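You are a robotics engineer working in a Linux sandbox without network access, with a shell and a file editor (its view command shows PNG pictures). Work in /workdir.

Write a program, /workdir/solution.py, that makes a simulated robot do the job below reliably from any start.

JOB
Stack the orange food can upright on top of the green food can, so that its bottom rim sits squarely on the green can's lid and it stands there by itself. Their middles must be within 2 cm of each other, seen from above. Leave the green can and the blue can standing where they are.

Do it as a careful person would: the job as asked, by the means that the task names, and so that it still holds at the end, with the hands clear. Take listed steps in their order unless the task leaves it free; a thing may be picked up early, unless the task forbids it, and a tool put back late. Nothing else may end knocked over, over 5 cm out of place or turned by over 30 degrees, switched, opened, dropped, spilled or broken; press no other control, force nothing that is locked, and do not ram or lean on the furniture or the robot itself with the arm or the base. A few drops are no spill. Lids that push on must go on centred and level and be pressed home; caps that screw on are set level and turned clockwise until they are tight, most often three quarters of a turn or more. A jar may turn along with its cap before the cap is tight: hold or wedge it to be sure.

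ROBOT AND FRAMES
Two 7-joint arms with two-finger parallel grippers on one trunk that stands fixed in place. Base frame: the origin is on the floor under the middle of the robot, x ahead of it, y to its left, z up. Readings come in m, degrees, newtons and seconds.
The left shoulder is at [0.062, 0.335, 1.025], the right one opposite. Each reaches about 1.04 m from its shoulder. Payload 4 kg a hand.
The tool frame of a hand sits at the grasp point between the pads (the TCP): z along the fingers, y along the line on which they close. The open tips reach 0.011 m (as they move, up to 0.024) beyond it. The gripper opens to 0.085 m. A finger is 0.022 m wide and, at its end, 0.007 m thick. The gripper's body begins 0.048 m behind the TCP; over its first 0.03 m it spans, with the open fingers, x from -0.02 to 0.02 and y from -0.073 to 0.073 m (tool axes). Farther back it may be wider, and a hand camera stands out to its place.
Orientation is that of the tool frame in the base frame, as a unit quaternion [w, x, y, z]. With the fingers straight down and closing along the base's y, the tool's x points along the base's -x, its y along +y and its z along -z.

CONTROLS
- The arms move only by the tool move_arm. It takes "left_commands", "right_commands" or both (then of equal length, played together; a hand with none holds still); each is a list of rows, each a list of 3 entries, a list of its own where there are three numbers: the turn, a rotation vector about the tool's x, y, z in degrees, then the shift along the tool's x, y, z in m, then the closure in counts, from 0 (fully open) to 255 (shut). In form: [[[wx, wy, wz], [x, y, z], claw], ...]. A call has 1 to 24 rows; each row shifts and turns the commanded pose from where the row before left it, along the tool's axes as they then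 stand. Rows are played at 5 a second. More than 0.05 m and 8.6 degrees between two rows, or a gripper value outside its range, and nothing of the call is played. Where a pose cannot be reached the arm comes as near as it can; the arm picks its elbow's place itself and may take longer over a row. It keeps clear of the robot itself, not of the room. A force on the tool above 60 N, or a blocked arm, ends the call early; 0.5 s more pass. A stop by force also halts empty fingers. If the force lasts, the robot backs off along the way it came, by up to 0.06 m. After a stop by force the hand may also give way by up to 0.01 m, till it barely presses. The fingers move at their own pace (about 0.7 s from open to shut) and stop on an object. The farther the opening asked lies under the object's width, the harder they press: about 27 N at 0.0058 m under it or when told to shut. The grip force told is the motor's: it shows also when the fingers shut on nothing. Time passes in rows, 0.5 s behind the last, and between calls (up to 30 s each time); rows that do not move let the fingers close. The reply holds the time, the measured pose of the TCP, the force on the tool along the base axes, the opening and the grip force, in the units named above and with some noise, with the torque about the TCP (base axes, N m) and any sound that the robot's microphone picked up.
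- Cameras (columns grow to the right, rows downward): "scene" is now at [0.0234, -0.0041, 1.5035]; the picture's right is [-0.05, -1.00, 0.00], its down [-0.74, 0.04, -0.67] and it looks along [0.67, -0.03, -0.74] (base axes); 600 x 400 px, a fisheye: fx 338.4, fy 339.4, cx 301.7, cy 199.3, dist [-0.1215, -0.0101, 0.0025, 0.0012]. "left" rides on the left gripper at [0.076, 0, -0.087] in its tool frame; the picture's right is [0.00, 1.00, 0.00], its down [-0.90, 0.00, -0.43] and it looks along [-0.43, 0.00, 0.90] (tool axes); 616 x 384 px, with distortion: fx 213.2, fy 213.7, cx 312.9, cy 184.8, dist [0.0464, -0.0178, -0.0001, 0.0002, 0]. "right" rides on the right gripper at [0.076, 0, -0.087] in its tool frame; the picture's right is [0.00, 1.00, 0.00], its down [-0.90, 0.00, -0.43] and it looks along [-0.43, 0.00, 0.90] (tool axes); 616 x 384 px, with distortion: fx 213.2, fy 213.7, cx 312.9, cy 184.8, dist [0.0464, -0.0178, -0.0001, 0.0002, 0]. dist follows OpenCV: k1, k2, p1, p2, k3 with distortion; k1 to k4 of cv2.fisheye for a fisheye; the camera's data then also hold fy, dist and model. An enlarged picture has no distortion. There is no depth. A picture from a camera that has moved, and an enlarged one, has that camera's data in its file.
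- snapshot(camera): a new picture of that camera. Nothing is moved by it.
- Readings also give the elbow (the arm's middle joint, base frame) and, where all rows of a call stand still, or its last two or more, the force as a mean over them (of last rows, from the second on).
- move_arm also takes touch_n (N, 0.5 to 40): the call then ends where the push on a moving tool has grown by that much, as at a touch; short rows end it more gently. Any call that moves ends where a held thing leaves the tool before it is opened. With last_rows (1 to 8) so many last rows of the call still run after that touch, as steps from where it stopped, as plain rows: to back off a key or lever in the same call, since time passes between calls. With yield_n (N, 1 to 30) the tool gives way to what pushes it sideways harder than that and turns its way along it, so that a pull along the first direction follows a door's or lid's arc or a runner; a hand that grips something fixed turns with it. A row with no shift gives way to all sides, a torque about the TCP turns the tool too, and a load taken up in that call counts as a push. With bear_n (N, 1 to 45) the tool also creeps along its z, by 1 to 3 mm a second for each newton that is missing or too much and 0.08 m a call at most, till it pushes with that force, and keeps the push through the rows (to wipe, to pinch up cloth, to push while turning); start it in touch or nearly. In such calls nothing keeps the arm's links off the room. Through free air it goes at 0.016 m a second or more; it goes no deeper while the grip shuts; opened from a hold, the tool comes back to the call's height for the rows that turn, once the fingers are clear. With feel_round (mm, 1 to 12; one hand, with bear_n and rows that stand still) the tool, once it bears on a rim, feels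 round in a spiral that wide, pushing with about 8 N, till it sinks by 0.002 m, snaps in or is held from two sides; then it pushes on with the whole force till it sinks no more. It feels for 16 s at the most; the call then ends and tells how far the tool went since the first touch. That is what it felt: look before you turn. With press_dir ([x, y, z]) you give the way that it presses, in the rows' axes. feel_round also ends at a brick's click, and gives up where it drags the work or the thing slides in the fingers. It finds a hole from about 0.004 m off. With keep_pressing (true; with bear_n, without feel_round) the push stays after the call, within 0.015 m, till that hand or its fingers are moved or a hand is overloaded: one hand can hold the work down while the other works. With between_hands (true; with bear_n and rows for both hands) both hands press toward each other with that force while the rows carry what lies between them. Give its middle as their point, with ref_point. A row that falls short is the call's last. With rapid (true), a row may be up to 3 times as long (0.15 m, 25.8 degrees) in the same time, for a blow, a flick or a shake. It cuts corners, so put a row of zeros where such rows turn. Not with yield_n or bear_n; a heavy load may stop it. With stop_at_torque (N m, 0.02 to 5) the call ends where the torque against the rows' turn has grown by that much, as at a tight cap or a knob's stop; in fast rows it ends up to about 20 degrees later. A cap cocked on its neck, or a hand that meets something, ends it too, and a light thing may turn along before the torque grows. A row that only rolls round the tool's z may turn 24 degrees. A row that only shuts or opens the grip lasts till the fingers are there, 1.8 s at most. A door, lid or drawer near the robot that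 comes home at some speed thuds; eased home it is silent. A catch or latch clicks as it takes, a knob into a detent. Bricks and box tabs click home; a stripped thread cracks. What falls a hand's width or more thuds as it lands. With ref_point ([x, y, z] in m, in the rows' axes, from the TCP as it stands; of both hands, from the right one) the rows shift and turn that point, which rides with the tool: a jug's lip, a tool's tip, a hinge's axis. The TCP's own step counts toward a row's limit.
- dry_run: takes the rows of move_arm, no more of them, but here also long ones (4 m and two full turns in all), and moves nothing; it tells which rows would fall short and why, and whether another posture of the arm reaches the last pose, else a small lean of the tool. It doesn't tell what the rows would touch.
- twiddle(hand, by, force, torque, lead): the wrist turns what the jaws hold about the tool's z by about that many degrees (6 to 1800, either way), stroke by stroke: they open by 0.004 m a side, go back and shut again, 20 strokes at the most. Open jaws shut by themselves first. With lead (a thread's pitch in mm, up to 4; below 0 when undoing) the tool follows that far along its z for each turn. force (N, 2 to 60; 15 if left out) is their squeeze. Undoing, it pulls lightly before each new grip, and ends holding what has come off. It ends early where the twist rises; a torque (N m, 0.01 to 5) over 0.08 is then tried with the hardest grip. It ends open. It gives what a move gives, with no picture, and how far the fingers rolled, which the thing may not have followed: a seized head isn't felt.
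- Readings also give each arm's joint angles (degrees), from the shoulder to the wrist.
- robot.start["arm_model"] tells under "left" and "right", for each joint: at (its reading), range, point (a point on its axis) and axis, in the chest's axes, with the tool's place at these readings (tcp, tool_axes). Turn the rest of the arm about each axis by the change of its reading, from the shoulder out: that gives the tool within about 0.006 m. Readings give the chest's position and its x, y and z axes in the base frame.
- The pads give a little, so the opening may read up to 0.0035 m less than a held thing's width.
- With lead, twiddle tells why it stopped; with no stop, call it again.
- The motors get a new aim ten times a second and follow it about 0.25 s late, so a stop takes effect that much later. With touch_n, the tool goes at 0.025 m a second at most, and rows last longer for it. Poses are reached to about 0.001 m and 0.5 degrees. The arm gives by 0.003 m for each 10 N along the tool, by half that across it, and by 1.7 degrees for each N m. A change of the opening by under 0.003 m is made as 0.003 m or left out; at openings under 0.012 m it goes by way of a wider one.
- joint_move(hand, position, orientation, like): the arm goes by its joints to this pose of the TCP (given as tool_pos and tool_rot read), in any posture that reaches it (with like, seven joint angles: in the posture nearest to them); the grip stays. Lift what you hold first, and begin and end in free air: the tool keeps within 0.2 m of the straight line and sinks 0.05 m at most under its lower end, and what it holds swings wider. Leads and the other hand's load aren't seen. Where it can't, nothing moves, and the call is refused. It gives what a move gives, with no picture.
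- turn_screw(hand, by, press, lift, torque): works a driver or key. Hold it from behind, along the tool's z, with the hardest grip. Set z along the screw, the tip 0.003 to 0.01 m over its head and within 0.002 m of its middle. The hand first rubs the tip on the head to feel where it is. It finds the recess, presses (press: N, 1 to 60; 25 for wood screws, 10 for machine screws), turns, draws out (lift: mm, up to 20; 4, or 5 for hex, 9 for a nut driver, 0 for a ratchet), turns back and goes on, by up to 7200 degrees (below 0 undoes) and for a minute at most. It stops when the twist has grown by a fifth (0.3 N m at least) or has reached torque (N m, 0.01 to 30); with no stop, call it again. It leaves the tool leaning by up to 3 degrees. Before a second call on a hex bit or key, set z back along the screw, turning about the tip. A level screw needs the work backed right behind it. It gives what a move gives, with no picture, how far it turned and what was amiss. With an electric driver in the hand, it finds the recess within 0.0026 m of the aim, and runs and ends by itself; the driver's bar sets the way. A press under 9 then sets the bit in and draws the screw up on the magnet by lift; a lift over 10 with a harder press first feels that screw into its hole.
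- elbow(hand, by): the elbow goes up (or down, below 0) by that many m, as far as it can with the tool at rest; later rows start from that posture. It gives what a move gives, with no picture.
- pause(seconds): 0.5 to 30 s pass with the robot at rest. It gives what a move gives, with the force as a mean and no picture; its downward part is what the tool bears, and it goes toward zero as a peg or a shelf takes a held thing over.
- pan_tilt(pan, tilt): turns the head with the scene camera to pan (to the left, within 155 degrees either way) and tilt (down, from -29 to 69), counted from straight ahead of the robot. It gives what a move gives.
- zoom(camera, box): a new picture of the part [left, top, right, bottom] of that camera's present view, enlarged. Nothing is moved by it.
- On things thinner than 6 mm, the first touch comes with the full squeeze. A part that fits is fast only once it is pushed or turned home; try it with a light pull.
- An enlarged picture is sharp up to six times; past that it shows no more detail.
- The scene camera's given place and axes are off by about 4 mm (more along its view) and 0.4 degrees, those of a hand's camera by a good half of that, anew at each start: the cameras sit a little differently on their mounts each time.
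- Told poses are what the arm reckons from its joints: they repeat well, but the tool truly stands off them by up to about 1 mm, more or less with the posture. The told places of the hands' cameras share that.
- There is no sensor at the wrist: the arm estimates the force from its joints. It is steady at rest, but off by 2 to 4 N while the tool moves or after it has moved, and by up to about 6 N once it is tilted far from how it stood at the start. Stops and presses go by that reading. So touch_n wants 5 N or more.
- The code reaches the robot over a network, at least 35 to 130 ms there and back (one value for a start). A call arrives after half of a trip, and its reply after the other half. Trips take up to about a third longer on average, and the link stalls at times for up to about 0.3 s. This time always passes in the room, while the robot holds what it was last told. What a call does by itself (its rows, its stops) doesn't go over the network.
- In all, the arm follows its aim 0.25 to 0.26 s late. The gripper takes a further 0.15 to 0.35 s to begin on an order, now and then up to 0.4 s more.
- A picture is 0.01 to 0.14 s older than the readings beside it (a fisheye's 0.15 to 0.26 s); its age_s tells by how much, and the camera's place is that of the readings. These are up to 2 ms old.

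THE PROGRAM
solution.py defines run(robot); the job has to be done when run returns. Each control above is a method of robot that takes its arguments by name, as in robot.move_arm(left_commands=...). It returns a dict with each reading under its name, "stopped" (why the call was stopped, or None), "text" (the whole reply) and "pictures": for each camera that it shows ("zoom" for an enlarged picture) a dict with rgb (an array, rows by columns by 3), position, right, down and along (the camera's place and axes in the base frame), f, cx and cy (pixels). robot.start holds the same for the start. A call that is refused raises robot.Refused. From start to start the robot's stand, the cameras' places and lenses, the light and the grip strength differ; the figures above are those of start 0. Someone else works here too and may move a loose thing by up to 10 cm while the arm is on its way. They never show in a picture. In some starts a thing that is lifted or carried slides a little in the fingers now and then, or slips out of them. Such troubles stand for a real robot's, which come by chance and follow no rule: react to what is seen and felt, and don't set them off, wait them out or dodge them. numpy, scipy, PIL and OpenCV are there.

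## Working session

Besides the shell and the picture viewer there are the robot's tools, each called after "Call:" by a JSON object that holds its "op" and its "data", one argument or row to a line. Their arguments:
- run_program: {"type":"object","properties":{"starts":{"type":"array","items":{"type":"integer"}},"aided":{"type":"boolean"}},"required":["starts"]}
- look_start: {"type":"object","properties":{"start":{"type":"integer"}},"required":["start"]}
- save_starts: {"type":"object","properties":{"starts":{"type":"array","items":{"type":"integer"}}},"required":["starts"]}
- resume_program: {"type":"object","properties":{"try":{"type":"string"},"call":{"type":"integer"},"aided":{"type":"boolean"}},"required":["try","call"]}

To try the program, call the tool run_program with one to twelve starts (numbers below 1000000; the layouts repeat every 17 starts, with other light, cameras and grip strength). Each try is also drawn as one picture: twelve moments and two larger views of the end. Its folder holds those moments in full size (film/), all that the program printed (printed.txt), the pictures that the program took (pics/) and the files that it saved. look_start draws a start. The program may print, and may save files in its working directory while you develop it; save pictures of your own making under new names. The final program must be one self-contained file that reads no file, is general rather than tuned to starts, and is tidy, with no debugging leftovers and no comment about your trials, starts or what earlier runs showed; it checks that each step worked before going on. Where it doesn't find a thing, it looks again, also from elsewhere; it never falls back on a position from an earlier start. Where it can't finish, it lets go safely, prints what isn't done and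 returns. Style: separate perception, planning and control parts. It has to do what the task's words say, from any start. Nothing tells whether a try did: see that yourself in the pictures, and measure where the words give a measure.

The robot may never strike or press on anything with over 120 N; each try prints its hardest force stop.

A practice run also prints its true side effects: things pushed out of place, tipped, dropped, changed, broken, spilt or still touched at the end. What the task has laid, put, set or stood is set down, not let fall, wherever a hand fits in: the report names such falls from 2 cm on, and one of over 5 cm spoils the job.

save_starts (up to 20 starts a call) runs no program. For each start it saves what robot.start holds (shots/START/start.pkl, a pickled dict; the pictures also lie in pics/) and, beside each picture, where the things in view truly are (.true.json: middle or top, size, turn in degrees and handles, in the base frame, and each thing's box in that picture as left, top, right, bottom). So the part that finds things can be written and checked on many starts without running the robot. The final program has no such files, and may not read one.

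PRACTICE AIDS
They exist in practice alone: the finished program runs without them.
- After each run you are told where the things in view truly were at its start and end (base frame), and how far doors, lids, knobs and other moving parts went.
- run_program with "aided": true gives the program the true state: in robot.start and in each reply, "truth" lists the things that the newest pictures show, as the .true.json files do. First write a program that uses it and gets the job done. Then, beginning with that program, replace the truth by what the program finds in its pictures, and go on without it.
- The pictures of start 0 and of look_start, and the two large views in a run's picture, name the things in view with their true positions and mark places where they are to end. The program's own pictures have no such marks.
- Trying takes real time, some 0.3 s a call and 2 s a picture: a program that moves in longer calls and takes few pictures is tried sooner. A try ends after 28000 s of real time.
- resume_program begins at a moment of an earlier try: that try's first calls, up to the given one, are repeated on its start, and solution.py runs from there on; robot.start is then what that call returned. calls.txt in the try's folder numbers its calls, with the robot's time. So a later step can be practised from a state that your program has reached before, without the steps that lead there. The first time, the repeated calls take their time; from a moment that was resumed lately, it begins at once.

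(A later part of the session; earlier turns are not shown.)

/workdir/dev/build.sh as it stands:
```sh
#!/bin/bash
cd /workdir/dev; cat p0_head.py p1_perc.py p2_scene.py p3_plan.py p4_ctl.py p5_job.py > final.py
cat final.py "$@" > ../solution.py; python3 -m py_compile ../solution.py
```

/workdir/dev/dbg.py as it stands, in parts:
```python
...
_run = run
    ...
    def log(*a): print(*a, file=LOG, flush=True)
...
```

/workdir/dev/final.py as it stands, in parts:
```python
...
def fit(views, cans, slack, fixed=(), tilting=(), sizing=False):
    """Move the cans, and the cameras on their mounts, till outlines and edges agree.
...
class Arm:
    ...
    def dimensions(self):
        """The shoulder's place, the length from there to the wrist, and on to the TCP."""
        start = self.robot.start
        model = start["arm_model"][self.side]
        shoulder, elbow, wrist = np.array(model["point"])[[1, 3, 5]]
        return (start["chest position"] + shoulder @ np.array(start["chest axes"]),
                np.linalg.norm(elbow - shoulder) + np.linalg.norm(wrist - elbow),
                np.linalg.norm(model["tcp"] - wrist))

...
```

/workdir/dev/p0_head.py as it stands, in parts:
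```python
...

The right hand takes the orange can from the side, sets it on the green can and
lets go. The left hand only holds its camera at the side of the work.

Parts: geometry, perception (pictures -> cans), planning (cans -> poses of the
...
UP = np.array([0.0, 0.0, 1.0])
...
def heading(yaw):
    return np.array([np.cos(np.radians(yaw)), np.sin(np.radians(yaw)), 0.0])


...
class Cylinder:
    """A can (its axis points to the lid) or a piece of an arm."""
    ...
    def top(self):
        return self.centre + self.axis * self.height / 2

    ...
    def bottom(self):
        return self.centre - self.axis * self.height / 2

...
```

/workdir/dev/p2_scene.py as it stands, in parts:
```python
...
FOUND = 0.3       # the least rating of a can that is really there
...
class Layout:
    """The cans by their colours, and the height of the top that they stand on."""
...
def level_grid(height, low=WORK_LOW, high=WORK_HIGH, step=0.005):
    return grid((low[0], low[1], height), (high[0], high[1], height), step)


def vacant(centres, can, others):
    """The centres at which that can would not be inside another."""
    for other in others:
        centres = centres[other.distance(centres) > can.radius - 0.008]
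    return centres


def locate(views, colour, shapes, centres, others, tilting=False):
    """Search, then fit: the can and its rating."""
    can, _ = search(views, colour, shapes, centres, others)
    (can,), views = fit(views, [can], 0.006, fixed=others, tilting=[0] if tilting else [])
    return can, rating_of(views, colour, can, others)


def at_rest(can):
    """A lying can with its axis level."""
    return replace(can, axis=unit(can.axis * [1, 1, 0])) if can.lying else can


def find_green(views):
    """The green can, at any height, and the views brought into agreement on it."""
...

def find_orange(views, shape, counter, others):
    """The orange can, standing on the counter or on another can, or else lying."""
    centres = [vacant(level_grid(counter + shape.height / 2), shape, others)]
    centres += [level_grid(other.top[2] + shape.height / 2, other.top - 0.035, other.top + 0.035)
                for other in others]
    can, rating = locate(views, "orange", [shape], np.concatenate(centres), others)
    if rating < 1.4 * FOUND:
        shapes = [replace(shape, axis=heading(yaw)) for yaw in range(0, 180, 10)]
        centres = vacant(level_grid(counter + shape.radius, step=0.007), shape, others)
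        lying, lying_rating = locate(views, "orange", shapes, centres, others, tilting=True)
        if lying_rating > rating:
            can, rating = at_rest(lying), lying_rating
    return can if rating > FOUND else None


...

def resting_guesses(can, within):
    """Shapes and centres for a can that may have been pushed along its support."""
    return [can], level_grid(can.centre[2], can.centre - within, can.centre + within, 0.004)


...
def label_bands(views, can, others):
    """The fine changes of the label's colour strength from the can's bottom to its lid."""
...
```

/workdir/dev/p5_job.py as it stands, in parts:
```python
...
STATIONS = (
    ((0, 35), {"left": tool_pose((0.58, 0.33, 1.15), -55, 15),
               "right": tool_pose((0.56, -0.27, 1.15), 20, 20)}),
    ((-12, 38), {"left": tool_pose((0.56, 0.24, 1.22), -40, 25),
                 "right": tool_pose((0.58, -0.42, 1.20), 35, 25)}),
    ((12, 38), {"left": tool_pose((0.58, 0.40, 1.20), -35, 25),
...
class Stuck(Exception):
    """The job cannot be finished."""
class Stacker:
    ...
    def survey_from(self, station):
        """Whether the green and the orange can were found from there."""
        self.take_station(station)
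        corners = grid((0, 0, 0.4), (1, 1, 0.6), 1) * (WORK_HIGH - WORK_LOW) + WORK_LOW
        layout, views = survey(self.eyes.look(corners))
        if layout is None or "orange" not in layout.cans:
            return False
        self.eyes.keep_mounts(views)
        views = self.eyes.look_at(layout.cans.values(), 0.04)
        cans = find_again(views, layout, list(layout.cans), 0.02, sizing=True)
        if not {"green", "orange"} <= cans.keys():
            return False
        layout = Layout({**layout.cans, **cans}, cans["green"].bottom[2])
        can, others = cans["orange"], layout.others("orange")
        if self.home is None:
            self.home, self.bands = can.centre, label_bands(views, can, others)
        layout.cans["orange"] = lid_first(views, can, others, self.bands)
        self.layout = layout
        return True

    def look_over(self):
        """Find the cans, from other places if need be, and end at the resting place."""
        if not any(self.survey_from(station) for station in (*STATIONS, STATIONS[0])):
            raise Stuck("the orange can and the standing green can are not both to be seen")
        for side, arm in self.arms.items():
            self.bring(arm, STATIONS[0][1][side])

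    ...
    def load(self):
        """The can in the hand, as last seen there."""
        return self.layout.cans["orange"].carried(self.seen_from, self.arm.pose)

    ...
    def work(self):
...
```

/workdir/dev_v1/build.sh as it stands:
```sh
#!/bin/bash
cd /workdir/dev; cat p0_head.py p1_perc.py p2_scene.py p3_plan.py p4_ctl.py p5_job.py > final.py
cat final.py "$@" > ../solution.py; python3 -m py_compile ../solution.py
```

```bash
cd /workdir/dev; python3 - <<'EOF'
import re
p='p0_head.py'; s=open(p).read()
s=s.replace('''The right hand takes the orange can from the side, sets it on the green can and
lets go. The left hand only holds its camera at the side of the work.
''','''The cans are found by fitting cylinders to enlarged pictures of the head's and both
hands' cameras. The better placed hand takes the orange can from the side, lines it up
over the green can by sight, lowers it till it touches and lets go, while the other hand
holds its camera beside the work. After a step that fails, the cans are found afresh.
''')
open(p,'w').write(s)

p='p2_scene.py'; s=open(p).read()
old=s[s.index('def find_orange('):s.index('def resting_guesses')]
new='''def find_blue(views, green, others):
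    """The blue can, standing on the same counter as the green one."""
    centres = vacant(level_grid(green.centre[2]), green, others)
    can, rating = locate(views, "blue", [green], centres, others)
    return can if rating > FOUND else None


def find_orange(views, green, others):
    """The orange can, standing on the counter or on another can, or else lying."""
    centres = [vacant(level_grid(green.centre[2]), green, others)]
    centres += [level_grid(other.top[2] + green.height / 2, other.top - 0.035, other.top + 0.035)
                for other in others]
    can, rating = locate(views, "orange", [green], np.concatenate(centres), others)
    if rating < 1.4 * FOUND:
        shapes = [replace(green, axis=heading(yaw)) for yaw in range(0, 180, 10)]
        centres = vacant(level_grid(green.bottom[2] + green.radius, step=0.007), green, others)
        lying, lying_rating = locate(views, "orange", shapes, centres, others, tilting=True)
        if lying_rating > rating:
            can, rating = at_rest(lying), lying_rating
    return can if rating > FOUND else None


def survey(views):
    """Find the cans afresh. Gives the layout, without the cans that were
    not found (None without the green one), and the views brought into agreement."""
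    green, views = find_green(views)
    if green is None:
        return None, views
    cans = {"green": green}
    # The blue can gets a second search, in which the orange one is known to hide parts of it.
    for colour, find in (("blue", find_blue), ("orange", find_orange), ("blue", find_blue)):
        can = None if colour in cans else find(views, green, list(cans.values()))
        if can is not None:
            cans[colour] = can
    fitted, views = fit(views, list(cans.values()), 0.004)
    return Layout(dict(zip(cans, fitted)), fitted[0].bottom[2]), views


'''
s=s.replace(old,new); open(p,'w').write(s)

p='p5_job.py'; s=open(p).read()
s=s.replace('''        layout = Layout({**layout.cans, **cans}, cans["green"].bottom[2])
''','''        earlier = self.layout.cans if self.layout else {}       # a hidden blue can is still there
        layout = Layout({**earlier, **layout.cans, **cans}, cans["green"].bottom[2])
''')
s=s.replace('''        if not any(self.survey_from(station) for station in (*STATIONS, STATIONS[0])):
            raise Stuck("the orange can and the standing green can are not both to be seen")
''','''        found = False
        for station in (*STATIONS, STATIONS[0]):
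            found |= self.survey_from(station)
            if found and "blue" in self.layout.cans:
                break
        if not found:
            raise Stuck("the orange can and the standing green can are not both to be seen")
''')
open(p,'w').write(s)
EOF
cat > hC.py <<'EOF'


# ---------------- practice harness: resume after a drop
def prelude(robot, log):
    global ATTEMPTS
    ATTEMPTS = 8
    first = _pk.load(open('/workdir/shots/5001/start.pkl', 'rb')) if False else FIRST
    st = dict(robot.start)
    log('keys', list(st), list(st.get('pictures', {})))
    st.setdefault('arm_model', first['arm_model'])
    type(robot).start = st
    init = Stacker.__init__
    def i2(s, r):
        init(s, r); s.home = np.array([0.75, -0.14, 0.984]); s.bands = np.array(first['bands'])
    Stacker.__init__ = i2
    _run(robot)
EOF
./build.sh; python3 - <<'EOF'
import sys; sys.path.insert(0,'/workdir/dev')
from lk import *
import pickle
L=load('015_start5001'); views,T=L[1]
can=Cylinder(np.array(T['orange']['centre'])+[0,0.002,-0.0005],UP,0.037,0.108)
b=label_bands(views,can,[])
st=pickle.load(open('/workdir/shots/5001/start.pkl','rb'))
def plain(x):
    if isinstance(x,dict): return {k:plain(v) for k,v in x.items()}
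    return np.asarray(x).tolist()
open('/workdir/dev/hC_data.py','w').write('\n\nFIRST = '+repr({'arm_model':plain(st['arm_model']),'bands':b.tolist()})+'\n')
# offline check of the second blue search
L=load('016_start5001')
lay,_=survey(L[28][0]); print({k:v.centre.round(3) for k,v in lay.cans.items()})
EOF
./build.sh dbg.py hC_data.py hC.py
```

```text
{'green': array([0.778, 0.04 , 0.983]), 'orange': array([ 0.84 , -0.08 ,  0.983]), 'blue': array([ 0.929, -0.068,  0.982])}
```

Call:
{"op": "resume_program", "data": {
  "try": "015_start5001",
  "call": 34,
  "aided": true
}}

```text
start 5001: the program crashed; ended at 57 s after 0 calls; force stops 0; side effects: food can tipped; food can was dropped, not set down; picture: runs/017_start5001/film.png
truly, at the start (base frame, m): peaches can middle [0.75, -0.14, 0.984], turned 0.0 degrees; sauerkraut can middle [0.78, 0.04, 0.984], turned 0.0 degrees
truly, at the end (base frame, m): peaches can middle [0.822, -0.019, 0.967], turned -56.0 degrees; sauerkraut can middle [0.779, 0.041, 0.984], turned 0.0 degrees; grey bowl middle [0.935, 0.397, 0.962], turned 0.0 degrees; foil ball middle [0.969, 0.252, 0.941], turned 3.0 degrees
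truly, parts that move: drawer unit top drawer slides from 0 (shut) to 400 (open) mm: 0 at the start, 0 to 0 on the way, 0 at the end
Traceback (most recent call last):
  File "solution.py", line 1314, in run
    if 'prelude' in globals(): prelude(Proxy(), log)
                               ~~~~~~~^^^^^^^^^^^^^^
  File "solution.py", line 1335, in prelude
    _run(robot)
    ~~~~^^^^^^^
  File "solution.py", line 1252, in run
    stacker = Stacker(robot)
  File "solution.py", line 1333, in i2
    init(s, r); s.home = np.array([0.75, -0.14, 0.984]); s.bands = np.array(first['bands'])
    ~~~~^^^^^^
  File "solution.py", line 1026, in __init__
    self.eyes = Eyes(robot, self.arms)
                ~~~~^^^^^^^^^^^^^^^^^^
  File "solution.py", line 612, in __init__
    camera = camera_pose(self.lenses[side])
                         ~~~~~~~~~~~^^^^^^
KeyError: 'left'
```

```bash
cd /workdir/dev; python3 - <<'EOF'
s=open('hC.py').read()
s=s.replace("    type(robot).start = st\n","    st['pictures'] = {c: robot.snapshot(camera=c)['pictures'][c] for c in ('scene', 'left', 'right')}\n    type(robot).start = st\n")
open('hC.py','w').write(s)
EOF
./build.sh dbg.py hC_data.py hC.py
```

```text
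(no output)
```

Call:
{"op": "resume_program", "data": {
  "try": "015_start5001",
  "call": 34,
  "aided": true
}}

```text
start 5001: the program ran to its end; ended at 461 s after 204 calls; force stops 0; side effects: food can tipped; food can was dropped, not set down; picture: runs/018_start5001/film.png
truly, at the start (base frame, m): peaches can middle [0.75, -0.14, 0.984], turned 0.0 degrees; sauerkraut can middle [0.78, 0.04, 0.984], turned 0.0 degrees
truly, at the end (base frame, m): peaches can middle [0.752, -0.139, 0.967], turned -2.0 degrees; sauerkraut can middle [0.779, 0.041, 0.984], turned 0.0 degrees; pistachio middle [0.913, 0.397, 0.941], turned -86.0 degrees; pistachio middle [0.919, 0.374, 0.942], turned -68.0 degrees; pistachio middle [0.926, 0.384, 0.941], turned -33.0 degrees; pistachio middle [0.917, 0.427, 0.942], turned 174.0 degrees; grey bowl middle [0.935, 0.397, 0.962], turned 0.0 degrees; pistachio middle [0.924, 0.416, 0.941], turned -148.0 degrees; pistachio middle [0.934, 0.369, 0.942], turned 30.0 degrees; pistachio middle [0.936, 0.397, 0.941], turned 92.0 degrees; pistachio middle [0.944, 0.383, 0.942], turned 19.0 degrees; pistachio middle [0.935, 0.431, 0.943], turned 116.0 degrees; pistachio middle [0.95, 0.366, 0.942], turned 18.0 degrees; pistachio middle [0.943, 0.41, 0.941], turned 145.0 degrees; pistachio middle [0.947, 0.43, 0.942], turned 145.0 degrees; pistachio middle [0.956, 0.397, 0.941], turned 97.0 degrees
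truly, parts that move: drawer unit top drawer slides from 0 (shut) to 400 (open) mm: 0 at the start, 0 to 0 on the way, 0 at the end; drawer unit third drawer slides from 0 (shut) to 400 (open) mm: 0 at the start, 0 to 0 on the way, 0 at the end; coffee mill crank turns from 0 (shut) to 360 (open) degrees: -0 at the start, -0 to -0 on the way, -0 at the end; coffee maker switch turns from 0 (shut) to 24 (open) degrees: -0 at the start, -0 to -0 on the way, -0 at the end
Starting over: the can slipped out of the fingers.
Starting over: the can slipped out of the fingers.
Starting over: the can slipped out of the fingers.
Not done: the orange can is not known to stand on the green one; the stack did not stand after 8 attempts.
```

```bash
cd /workdir/runs/018_start5001; cut -c1-210 log.txt | head -130
```

```text
keys ['stopped', 'text', 'time', 'left_tool_pos', 'left_tool_rot', 'left_wrist_force', 'left_torque', 'left_gripper_width', 'left_finger_force', 'left_joint angles', 'left_elbow', 'right_tool_pos', 'right_tool_
survey_from 1 [('b', 0.5), ('o', 0.07), ('o', 0.37), ('g', 0.64), ('b', 0.64), ('o', 0.51)] g:[-0.2  2.1 -0.7] t0 b:[945.  -68.2 983.4] t0 o:[-1.2  1.8 -1.6] t90
PICK right aside 449 yaw 34 pitch 25 local [22.7 -0.  48.8] axis [-8.3 -5.6 -0. ]
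  move_armR 81.7  [0.7009, -0.0989, 1.0066] [-1.2, 0.5, 0.0] 0.0851 0.0 [ 29.  33.  27. 110.  51. -42. -44.] [0.822, -0.019, 0.967] 90
check_unmoved 2 [('g', 0.65), ('o', 0.47)] g:[-0.1  1.4 -1.5] t0 b:[-1.   2.8 -0.6] t0 o:[-1.3  1.2 -2.4] t90
  move_armR 84.0  [0.7306, -0.0783, 0.99] [0.5, 1.9, -1.4] 0.0851 0.0 [ 29.  38.  26. 105.  50. -41. -46.] [0.822, -0.019, 0.967] 90
check_unmoved 3 [('o', 0.41)] g:[-0.1  1.4 -1.5] t0 b:[-1.   2.8 -0.6] t0 o:[-0.9  0.4 -3.2] t90
  move_armR 86.6  [0.7772, -0.0494, 0.9652] [-2.0, 1.8, -1.0] 0.0851 0.0 [ 29.  45.  25.  95.  48. -38. -49.] [0.822, -0.019, 0.967] 90
  move_armR 88.4  [0.7767, -0.0494, 0.9663] [-1.7, 2.0, -1.1] 0.0736 27.8 [ 29.  45.  25.  95.  48. -38. -49.] [0.822, -0.019, 0.967] 90
  move_armR 90.9  [0.7172, -0.1531, 0.9741] [-1.4, 3.0, -3.9] 0.0733 27.6 [ 21.  38.  27. 110.  54. -50. -42.] [0.763, -0.123, 0.971] 95
  move_armR 93.0 row 7 (right hand): the force on the tool changed b [0.7172, -0.1543, 0.9662] [-1.7, 2.4, -1.4] 0.0733 28.0 [ 21.  39.  27. 111.  52. -51. -40.] [0.763, -0.124, 0.967] 90
put_down 3 [] g:[-0.1  1.4 -1.5] t0 b:[-1.   2.8 -0.6] t0 o:[ 58.1 105.4  -3.2] t90
  move_armR 94.2  [0.7173, -0.1532, 0.9665] [-2.2, 1.8, -2.2] 0.0848 0.2 [ 21.  39.  27. 110.  52. -51. -41.] [0.763, -0.124, 0.967] 90
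  move_armR 97.8  [0.6419, -0.2041, 1.0891] [-2.3, 2.6, -3.8] 0.0848 0.1 [ 18.  17.  29. 116.  76. -45. -57.] [0.763, -0.124, 0.967] 90
  move_armR 100.1  [0.5597, -0.2694, 1.1497] [0.1, 1.8, -0.9] 0.0848 0.0 [ 20.  -4.  28. 131.  64. -29. -49.] [0.763, -0.124, 0.967] 90
survey_from 5 [('b', 0.52), ('o', 0.13), ('o', 0.43), ('g', 0.65), ('b', 0.63), ('o', 0.53)] g:[-0.8  1.  -0.9] t0 b:[-2.   2.  -0.5] t0 o:[-0.3  1.9 -2.2] t90
PICK right pick 231 yaw -4 pitch 74 local [5.  0.  2.2] axis [8.2 5.7 0. ]
  move_armR 126.3  [0.7327, -0.1232, 1.0628] [0.3, 1.1, -1.0] 0.0848 0.0 [  30.   51.   43.   31.  150.  -89. -153.] [0.763, -0.124, 0.967] 90
check_unmoved 6 [('g', 0.65), ('o', 0.57)] g:[-2.1  1.6 -0. ] t0 b:[-2.   2.  -0.5] t0 o:[ 1.3  2.4 -2.8] t90
  move_armR 129.0  [0.7431, -0.1227, 1.0233] [0.8, 1.6, -2.3] 0.0848 0.0 [  31.   53.   43.   36.  150.  -84. -151.] [0.763, -0.124, 0.967] 90
check_unmoved 7 [('o', 0.49)] g:[-2.1  1.6 -0. ] t0 b:[-2.   2.  -0.5] t0 o:[-0.2  0.7 -2.5] t90
  move_armR 131.2  [0.7587, -0.1273, 0.9651] [0.9, 2.4, -0.4] 0.0848 0.1 [  31.   56.   43.   41.  148.  -77. -149.] [0.763, -0.124, 0.967] 90
  move_armR 133.0  [0.7584, -0.1268, 0.9667] [0.1, 2.9, 0.3] 0.0736 27.6 [  32.   56.   44.   40.  148.  -77. -149.] [0.763, -0.124, 0.967] 90
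  move_armR 138.6 row 16 (right hand): the held thing left the tool;  [0.7598, -0.1249, 1.0717] [-2.4, 1.2, -2.7] 0.0 22.2 [ 63.  53.  83. 102.  56. -44. -86.] [0.813, -0.124, 0.967] 90
  move_armR 141.1  [0.7598, -0.1247, 1.0715] [-2.2, 0.7, -2.6] 0.0851 0.0 [ 63.  53.  83. 102.  56. -44. -86.] [0.813, -0.124, 0.967] 90
  move_armR 144.1  [0.6703, -0.1467, 1.1501] [0.4, 2.0, -2.2] 0.0851 0.1 [ 79.  39.  96. 111.  72. -41. -87.] [0.813, -0.124, 0.967] 90
  move_armR 146.7  [0.5599, -0.2692, 1.1494] [1.0, 0.0, -0.8] 0.0851 0.1 [ 90.  27. 122. 130.  79. -53. -68.] [0.813, -0.124, 0.967] 90
  joint_moveR 151.8  [0.5603, -0.2695, 1.1502] [-0.7, 1.7, -1.3] 0.0851 0.0 [ 20.  -4.  29. 130.  65. -29. -49.] [0.813, -0.124, 0.967] 90
survey_from 9 [('b', 0.45), ('o', 0.09), ('o', 0.45), ('g', 0.65), ('b', 0.61), ('o', 0.51)] g:[-0.4  1.9 -0.9] t0 b:[-1.   2.8 -0.7] t0 o:[-1.4  1.8 -2. ] t90
PICK right aside 250 yaw 27 pitch 50 local [30.5 -0.  25.6] axis [8.9 4.6 0. ]
  move_armR 179.8  [0.7191, -0.1707, 1.0409] [0.1, 1.5, -1.5] 0.0851 0.0 [  32.   30.   38.   86.  127.  -41. -124.] [0.813, -0.124, 0.967] 90
check_unmoved 10 [('g', 0.65), ('o', 0.52)] g:[-0.5  1.  -0.8] t0 b:[-1.   2.8 -0.7] t0 o:[-1.8  1.  -1.6] t90
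  move_armR 182.2  [0.7418, -0.1587, 1.0115] [-0.7, 2.5, -0.4] 0.0851 0.1 [  30.   35.   35.   83.  123.  -40. -122.] [0.813, -0.124, 0.967] 90
check_unmoved 11 [('o', 0.53)] g:[-0.5  1.  -0.8] t0 b:[-1.   2.8 -0.7] t0 o:[-1.5 -0.4 -2.2] t90
  move_armR 184.5  [0.7757, -0.1427, 0.965] [0.4, 1.0, -0.9] 0.0851 0.1 [  28.   42.   33.   79.  119.  -37. -121.] [0.813, -0.124, 0.967] 90
  move_armR 186.2  [0.7756, -0.1428, 0.9654] [1.0, 1.1, -0.7] 0.0736 27.9 [  28.   42.   33.   79.  119.  -37. -121.] [0.813, -0.124, 0.967] 90
  move_armR 189.6  [0.7333, -0.2035, 0.9753] [0.0, 3.2, 1.4] 0.0742 28.0 [  2.  52.  20.  53. 124. -81. -80.] [0.747, -0.158, 0.967] 90
  move_armR 190.9 row 4 (right hand): the force on the tool changed b [0.7332, -0.204, 0.9753] [-1.1, 1.9, -0.7] 0.0742 28.1 [  2.  52.  20.  53. 124. -81. -80.] [0.746, -0.159, 0.967] 90
  move_armR 192.4 row 4 (right hand): the force on the tool changed b [0.7331, -0.204, 0.9753] [-0.7, 1.7, -0.7] 0.0742 27.7 [  2.  52.  20.  53. 124. -81. -80.] [0.746, -0.159, 0.967] 90
  move_armR 193.8 row 4 (right hand): the force on the tool changed b [0.7331, -0.204, 0.9753] [-0.8, 1.6, -0.7] 0.0742 28.7 [  2.  52.  20.  53. 124. -81. -80.] [0.746, -0.159, 0.967] 90
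put_down 11 [] g:[-0.5  1.  -0.8] t0 b:[-1.   2.8 -0.7] t0 o:[65.5 34.6 -2.2] t90
  move_armR 195.0  [0.7331, -0.204, 0.9752] [-1.1, 1.6, -1.3] 0.0848 0.0 [  2.  52.  20.  53. 124. -81. -80.] [0.745, -0.158, 0.967] 90
  move_armR 198.5  [0.7192, -0.2664, 1.1316] [-0.8, 2.1, -1.7] 0.0848 0.1 [  -7.   50.   21.   27.  122. -104.  -96.] [0.745, -0.158, 0.967] 90
  move_armR 201.1  [0.5601, -0.2704, 1.1511] [0.2, 0.1, 0.3] 0.0848 0.2 [ -2.  23.  23.  73. 132. -94. -79.] [0.745, -0.158, 0.967] 90
  joint_moveR 205.3  [0.5599, -0.2703, 1.1503] [-1.3, 0.6, -2.2] 0.0848 0.1 [  8.  -3.  17. 130.  65. -30. -50.] [0.745, -0.158, 0.967] 90
survey_from 13 [('b', 0.52), ('o', 0.09), ('o', 0.43), ('g', 0.64), ('b', 0.63), ('o', 0.52)] g:[ 0.   1.3 -1.3] t0 b:[-0.6  2.1 -1.2] t0 o:[ 0.1  1.  -2.1] t90
PICK right pick 165 yaw -17 pitch 70 local [-5.4 -0.   4.4] axis [ 3.   9.6 -0. ]
  move_armR 232.2  [0.7128, -0.1413, 1.0625] [0.3, 0.1, -1.3] 0.0848 0.2 [  39.   46.   49.   47.  155.  -79. -113.] [0.745, -0.158, 0.967] 90
check_unmoved 14 [('g', 0.65), ('o', 0.55)] g:[ 0.2 -0.6 -0.3] t0 b:[-0.6  2.1 -1.2] t0 o:[-0.7 -0.4 -0.3] t90
  move_armR 234.7  [0.725, -0.1466, 1.0251] [-2.1, 1.1, 0.1] 0.0848 0.1 [  39.   48.   49.   50.  153.  -74. -112.] [0.745, -0.158, 0.967] 90
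check_unmoved 15 [('o', 0.53)] g:[ 0.2 -0.6 -0.3] t0 b:[-0.6  2.1 -1.2] t0 o:[ 0.2 -1.8 -1.6] t90
  move_armR 236.9  [0.7453, -0.1541, 0.9692] [0.0, 0.4, -1.0] 0.0848 0.0 [  37.   52.   48.   52.  151.  -69. -110.] [0.745, -0.158, 0.967] 90
  move_armR 238.8  [0.7456, -0.1541, 0.9693] [-0.2, -0.1, -0.9] 0.0733 28.1 [  37.   52.   48.   52.  151.  -69. -110.] [0.745, -0.158, 0.967] 90
  move_armR 240.7 row 7 (right hand): the held thing left the tool; t [0.7458, -0.1539, 1.0152] [-0.6, 1.0, -1.5] 0.0257 2.1 [  36.   50.   49.   48.  150.  -74. -111.] [0.844, -0.191, 0.967] 90
  move_armR 242.7  [0.7458, -0.1538, 1.0152] [-0.5, 1.1, -1.2] 0.0851 0.1 [  36.   50.   49.   48.  150.  -74. -111.] [0.874, -0.2, 0.967] 90
  move_armR 245.9  [0.7118, -0.1448, 1.1492] [-0.9, 0.4, -0.8] 0.0851 0.0 [  32.   46.   52.   26.  150.  -96. -116.] [0.874, -0.2, 0.967] 90
  move_armR 248.6  [0.5599, -0.2696, 1.1508] [0.8, 1.6, 0.0] 0.0851 0.0 [ 61.  21.  74.  78. 162. -74. -99.] [0.874, -0.2, 0.967] 90
  joint_moveR 254.3  [0.5601, -0.2698, 1.1494] [-1.4, 0.6, -1.4] 0.0851 0.0 [ 16.  -4.  25. 130.  64. -30. -49.] [0.874, -0.2, 0.967] 90
survey_from 17 [('b', 0.51), ('o', 0.16), ('o', 0.45), ('g', 0.65), ('b', 0.62), ('o', 0.5)] g:[-0.8  1.3 -0.9] t0 b:[-2.   2.3 -0.7] t0 o:[ 0.6  2.9 -3. ] t90
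PICK right aside 381 yaw 51 pitch 46 local [27.7  0.  29.1] axis [3.  9.6 0. ]
  move_armR 279.0  [0.8168, -0.2903, 1.0403] [-1.0, 0.2, -2.2] 0.0851 0.0 [ -1.  51.  28.  48. 115. -74. -71.] [0.874, -0.2, 0.967] 90
check_unmoved 18 [('g', 0.62), ('o', 0.5)] g:[-0.9 -1.1 -0.7] t0 b:[-2.   2.3 -0.7] t0 o:[-0.3 -0.2 -2.3] t90
  move_armR 281.5  [0.834, -0.2691, 1.0115] [-0.2, 2.3, 0.3] 0.0851 0.1 [  0.  54.  28.  46. 114. -72. -71.] [0.874, -0.2, 0.967] 90
check_unmoved 19 [('o', 0.54)] g:[-0.9 -1.1 -0.7] t0 b:[-2.   2.3 -0.7] t0 o:[ 0.7 -0.9 -3. ] t90
  move_armR 283.8  [0.8605, -0.2379, 0.9675] [-1.6, 0.0, -1.8] 0.0851 0.1 [  2.  59.  28.  43. 113. -68. -72.] [0.874, -0.2, 0.967] 90
  move_armR 285.4  [0.8607, -0.2383, 0.9684] [-1.4, -0.2, -1.9] 0.0736 28.1 [  2.  59.  28.  43. 113. -68. -72.] [0.874, -0.2, 0.967] 90
  move_armR 288.2  [0.7563, -0.1777, 0.9766] [0.4, -0.3, -5.5] 0.0736 27.1 [ 13.  43.  26.  76. 111. -57. -59.] [0.77, -0.14, 0.972] 96
  move_armR 290.4 row 7 (right hand): the force on the tool changed b [0.7563, -0.1791, 0.9682] [0.2, 0.9, -4.1] 0.0733 27.7 [ 12.  43.  26.  77. 110. -56. -57.] [0.769, -0.141, 0.967] 90
put_down 19 [] g:[-0.9 -1.1 -0.7] t0 b:[-2.   2.3 -0.7] t0 o:[105.7 -59.9  -3. ] t90
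  move_armR 291.6  [0.7562, -0.1779, 0.9683] [-1.0, 0.8, -2.3] 0.0848 0.1 [ 12.  44.  26.  76. 111. -56. -58.] [0.77, -0.14, 0.967] 90
  move_armR 295.1  [0.7122, -0.2322, 1.1203] [0.7, 0.6, -1.4] 0.0848 0.1 [ 10.  32.  31.  69. 121. -72. -71.] [0.77, -0.14, 0.967] 90
  move_armR 297.5  [0.5598, -0.2696, 1.1494] [0.1, 0.3, -1.1] 0.0848 0.1 [ 11.  10.  34.  93. 129. -70. -64.] [0.77, -0.14, 0.967] 90
  joint_moveR 301.5  [0.5601, -0.2698, 1.1495] [0.0, 1.5, -1.4] 0.0848 0.0 [ 16.  -4.  25. 131.  64. -29. -48.] [0.77, -0.14, 0.967] 90
survey_from 21 [('b', 0.51), ('o', 0.08), ('o', 0.43), ('g', 0.65), ('b', 0.63), ('o', 0.51)] g:[-1.   1.  -0.7] t0 b:[-2.3  1.9 -0.4] t0 o:[-0.1  1.9 -2.4] t90
PICK right pick 193 yaw 15 pitch 67 local [ 4.4 -0.   5.5] axis [2.9 9.6 0. ]
  move_armR 327.4  [0.7284, -0.1532, 1.0606] [0.7, 0.1, 0.0] 0.0848 0.1 [  31.   40.   37.   56.  151.  -68. -104.] [0.77, -0.14, 0.967] 90
check_unmoved 22 [('g', 0.61), ('o', 0.54)] g:[-1.6  2.4  1.9] t0 b:[-2.3  1.9 -0.4] t0 o:[-0.5 -1.9 -1.1] t90
  move_armR 329.7  [0.7429, -0.1524, 1.0238] [2.2, 1.3, 0.2] 0.0848 0.1 [  31.   43.   37.   57.  150.  -65. -105.] [0.77, -0.14, 0.967] 90
check_unmoved 23 [('o', 0.54)] g:[-1.6  2.4  1.9] t0 b:[-2.3  1.9 -0.4] t0 o:[-0.5 -1.4 -1.5] t90
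  move_armR 331.9  [0.767, -0.1449, 0.9689] [0.0, 1.5, -0.1] 0.0848 0.1 [  29.   48.   35.   57.  148.  -59. -105.] [0.77, -0.14, 0.967] 90
  move_armR 333.8  [0.7669, -0.145, 0.9694] [-0.1, 1.5, 0.0] 0.0733 27.4 [  29.   48.   35.   57.  148.  -59. -105.] [0.77, -0.14, 0.967] 90
  move_armR 338.2 row 17 (right hand): the held thing left the tool;  [0.7665, -0.1441, 1.0766] [0.5, 2.2, -1.9] 0.0059 2.4 [ -4.  34.  -9.  98.  60. -34. -23.] [0.889, -0.2, 0.967] 90
  move_armR 339.8  [0.7665, -0.1438, 1.0765] [0.4, 2.2, -1.7] 0.0851 0.0 [ -4.  34.  -9.  98.  60. -34. -23.] [0.927, -0.242, 0.967] 90
  move_armR 343.0  [0.6889, -0.1999, 1.1508] [-0.6, 1.4, -2.1] 0.0851 0.0 [-14.  19. -10. 106.  76. -38. -38.] [0.927, -0.242, 0.967] 90
  move_armR 345.4  [0.5601, -0.2701, 1.15] [0.8, 2.3, -2.0] 0.0851 0.0 [-18.  -3.  -8. 130.  65. -32. -51.] [0.927, -0.242, 0.967] 90
survey_from 25 [('b', 0.52), ('o', 0.16), ('o', 0.49), ('g', 0.65), ('b', 0.63), ('o', 0.55)] g:[-0.9  1.5 -0.9] t0 b:[-2.   2.4 -0.7] t0 o:[ 1.2  3.8 -3.1] t90
PICK right aside 368 yaw 43 pitch 30 local [19.9  0.  34.5] axis [7.3 6.8 0. ]
  move_armR 370.8  [0.8351, -0.3238, 1.0122] [-1.6, 1.8, -0.6] 0.0851 0.0 [-17.  49.   1.  65. 109. -53. -80.] [0.927, -0.242, 0.967] 90
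check_unmoved 26 [('g', 0.65), ('o', 0.53)] g:[-1.8  1.4 -1.7] t0 b:[-2.   2.4 -0.7] t0 o:[-0.6  2.5 -4.4] t90
  move_armR 373.3  [0.8591, -0.3011, 0.9938] [-0.8, 1.3, -1.5] 0.0851 0.1 [-14.  53.   1.  62. 109. -51. -82.] [0.927, -0.242, 0.967] 90
check_unmoved 27 [('o', 0.54)] g:[-1.8  1.4 -1.7] t0 b:[-2.   2.4 -0.7] t0 o:[ 0.2  2.1 -4.4] t90
  move_armR 375.5  [0.8972, -0.2673, 0.9631] [0.3, 2.1, -0.3] 0.0851 0.0 [ -9.  59.   2.  54. 109. -48. -86.] [0.927, -0.242, 0.967] 90
  move_armR 377.2  [0.8974, -0.2676, 0.9643] [0.4, 2.0, -0.5] 0.0736 27.9 [ -9.  59.   2.  54. 109. -48. -86.] [0.927, -0.242, 0.967] 90
  move_armR 380.0  [0.7938, -0.2083, 0.9754] [2.5, -0.4, 1.7] 0.0756 27.2 [-11.  45.  -7.  84.  96. -38. -64.] [0.828, -0.183, 0.967] 90
  move_armR 381.5 row 5 (right hand): the force on the tool changed b [0.7928, -0.2079, 0.9754] [0.1, 0.5, -3.8] 0.0756 27.5 [-10.  45.  -7.  84.  97. -38. -64.] [0.826, -0.183, 0.967] 90
  move_armR 382.9 row 4 (right hand): the force on the tool changed b [0.793, -0.2077, 0.9754] [0.8, 1.2, -3.8] 0.0756 27.7 [-10.  45.  -6.  84.  97. -38. -64.] [0.827, -0.183, 0.967] 90
  move_armR 384.3 row 4 (right hand): the force on the tool changed b [0.793, -0.2077, 0.9754] [0.9, 1.2, -3.6] 0.0752 27.2 [-10.  45.  -6.  84.  97. -38. -64.] [0.827, -0.182, 0.967] 90
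put_down 27 [] g:[-1.8  1.4 -1.7] t0 b:[-2.   2.4 -0.7] t0 o:[100.2 -57.9  -4.4] t90
  move_armR 385.5  [0.793, -0.2075, 0.9757] [0.2, 1.4, -2.1] 0.0848 0.2 [-10.  45.  -6.  84.  97. -38. -64.] [0.824, -0.179, 0.967] 90
  move_armR 389.1  [0.7305, -0.2673, 1.105] [-1.0, 1.1, -1.9] 0.0848 0.0 [-15.  29.  -1.  86. 110. -50. -81.] [0.824, -0.18, 0.967] 90
  move_armR 391.7  [0.5599, -0.2705, 1.15] [-0.8, 2.3, -1.8] 0.0848 0.1 [-16.  -3.  -5. 129.  68. -32. -52.] [0.824, -0.18, 0.967] 90
survey_from 29 [('b', 0.5), ('o', 0.11), ('o', 0.45), ('g', 0.63), ('b', 0.63), ('o', 0.56)] g:[-0.4  1.5 -1. ] t0 b:[-1.2  2.3 -0.8] t0 o:[-1.   2.6 -1.7] t90
PICK right aside 244 yaw 38 pitch 50 local [30.6  0.  25.6] axis [7.8 6.2 0. ]
  move_armR 417.8  [0.7426, -0.2422, 1.0429] [-1.5, 0.5, -1.5] 0.0848 0.0 [   3.   33.   12.   76.  134.  -49. -113.] [0.824, -0.18, 0.967] 90
check_unmoved 30 [('g', 0.65), ('o', 0.54)] g:[-1.6 -0.3 -0.8] t0 b:[-1.2  2.3 -0.8] t0 o:[-1.1  1.5 -2.1] t90
  move_armR 420.2  [0.7613, -0.2262, 1.0104] [0.0, 1.0, -1.0] 0.0848 0.1 [   4.   37.   11.   75.  133.  -46. -112.] [0.824, -0.18, 0.967] 90
check_unmoved 31 [('o', 0.53)] g:[-1.6 -0.3 -0.8] t0 b:[-1.2  2.3 -0.8] t0 o:[ 0.2  1.1 -2.5] t90
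  move_armR 422.5  [0.792, -0.2046, 0.9659] [-2.5, 0.1, -1.2] 0.0848 0.0 [   6.   44.   11.   71.  132.  -43. -112.] [0.824, -0.18, 0.967] 90
  move_armR 424.3  [0.7919, -0.204, 0.9658] [-1.2, 1.1, -1.3] 0.0736 27.5 [   6.   43.   12.   71.  131.  -43. -113.] [0.824, -0.18, 0.967] 90
  move_armR 427.8  [0.7531, -0.18, 0.9736] [-0.4, 1.1, -5.3] 0.0736 27.6 [ -4.  63.   2.  28. 138. -91. -87.] [0.754, -0.14, 0.975] 90
  move_armR 430.0 row 7 (right hand): the force on the tool changed b [0.7533, -0.1792, 0.9655] [0.2, 0.7, -3.6] 0.0736 27.4 [ -4.  63.   2.  29. 138. -90. -86.] [0.754, -0.139, 0.967] 90
put_down 31 [] g:[-1.6 -0.3 -0.8] t0 b:[-1.2  2.3 -0.8] t0 o:[ 70.2 -39.9  -2.5] t90
  move_armR 431.2  [0.7534, -0.1792, 0.9658] [-0.2, 0.5, -1.8] 0.0851 0.2 [ -4.  63.   2.  29. 138. -90. -86.] [0.752, -0.139, 0.967] 90
  move_armR 434.0  [0.7487, -0.2436, 1.0413] [0.8, 1.4, -1.8] 0.0851 0.1 [  -9.   69.    5.    2.  133. -109.  -97.] [0.752, -0.139, 0.967] 90
  move_armR 437.0  [0.5591, -0.2709, 1.1495] [1.1, 1.8, 1.7] 0.0851 0.0 [-11.  28.   8.  64. 138. -99. -76.] [0.752, -0.139, 0.967] 90
  joint_moveR 441.4  [0.5598, -0.2699, 1.1503] [0.6, 0.9, -1.4] 0.0851 0.2 [ 14.  -4.  24. 130.  65. -30. -49.] [0.752, -0.139, 0.967] 90
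survey_from 33 [('b', 0.52), ('o', 0.08), ('o', 0.44), ('g', 0.65), ('b', 0.64), ('o', 0.54)] g:[-0.2  1.3 -1.2] t0 b:[-0.9  2.2 -1.1] t0 o:[-0.6  1.3 -1.8] t90
```

View /workdir/runs/018_start5001/film.png

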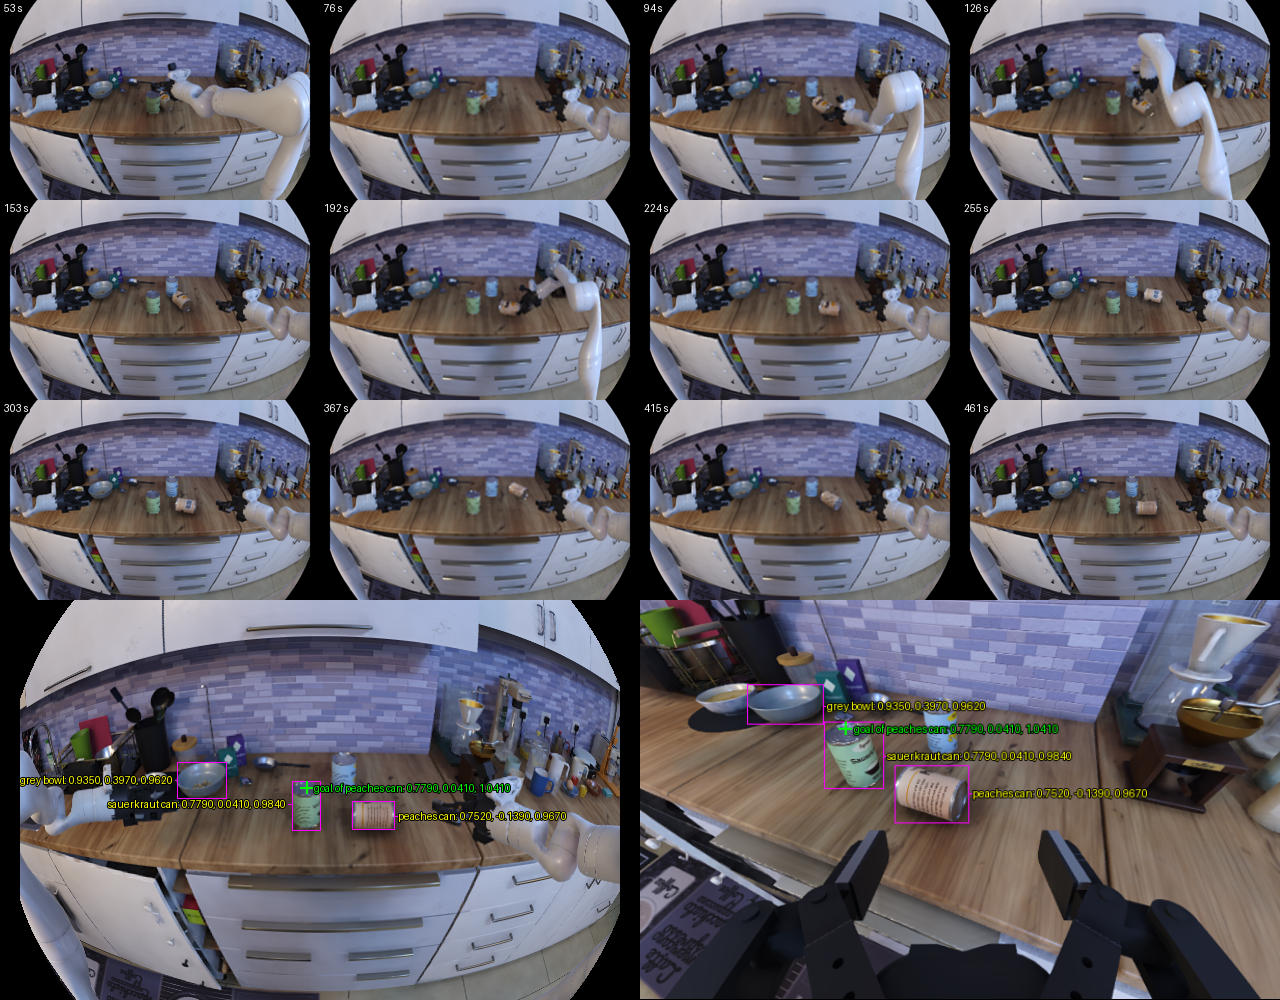

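```bash
cd /workdir/runs/018_start5001; tail -n 12 calls.txt; cd /workdir/dev; sed -i 's/ATTEMPTS = 8/ATTEMPTS = 12/' hC.py; ./build.sh dbg.py hC_data.py hC.py
```

```text
227 431.2 s move_arm
228 434.0 s move_arm
229 437.0 s move_arm
230 441.4 s joint_move
231 442.5 s pan_tilt
232 442.6 s snapshot
233 442.7 s zoom
234 442.8 s zoom
235 442.9 s zoom
236 460.4 s zoom
237 460.5 s zoom
238 460.6 s zoom
```

Call:
{"op": "resume_program", "data": {
  "try": "018_start5001",
  "call": 230,
  "aided": true
}}

```text
start 5001: the program ran to its end; ended at 591 s after 78 calls; force stops 3, the hardest at 89 N; side effects: food can was dropped, not set down; picture: runs/019_start5001/film.png
truly, at the start (base frame, m): peaches can middle [0.75, -0.14, 0.984], turned 0.0 degrees; sauerkraut can middle [0.78, 0.04, 0.984], turned 0.0 degrees
truly, at the end (base frame, m): peaches can middle [0.78, 0.042, 1.092], turned -91.0 degrees; sauerkraut can middle [0.779, 0.041, 0.984], turned 0.0 degrees; pistachio middle [0.913, 0.397, 0.941], turned -86.0 degrees; pistachio middle [0.919, 0.374, 0.942], turned -68.0 degrees; pistachio middle [0.926, 0.384, 0.941], turned -33.0 degrees; pistachio middle [0.917, 0.427, 0.942], turned 174.0 degrees; grey bowl middle [0.935, 0.397, 0.962], turned 0.0 degrees; pistachio middle [0.924, 0.416, 0.941], turned -148.0 degrees; pistachio middle [0.934, 0.369, 0.942], turned 30.0 degrees; pistachio middle [0.936, 0.397, 0.941], turned 92.0 degrees; pistachio middle [0.944, 0.383, 0.942], turned 19.0 degrees; pistachio middle [0.935, 0.431, 0.943], turned 116.0 degrees; pistachio middle [0.95, 0.366, 0.942], turned 18.0 degrees; pistachio middle [0.943, 0.41, 0.941], turned 145.0 degrees; pistachio middle [0.947, 0.43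, 0.942], turned 145.0 degrees; pistachio middle [0.956, 0.397, 0.941], turned 97.0 degrees
truly, parts that move: drawer unit top drawer slides from 0 (shut) to 400 (open) mm: 0 at the start, 0 to 0 on the way, 0 at the end; drawer unit third drawer slides from 0 (shut) to 400 (open) mm: 0 at the start, 0 to 0 on the way, 0 at the end; coffee mill crank turns from 0 (shut) to 360 (open) degrees: -0 at the start, -0 to -0 on the way, -0 at the end
Starting over: the can slipped out of the fingers.
Done: the orange can stands on the green one, 1 mm off its middle.
```

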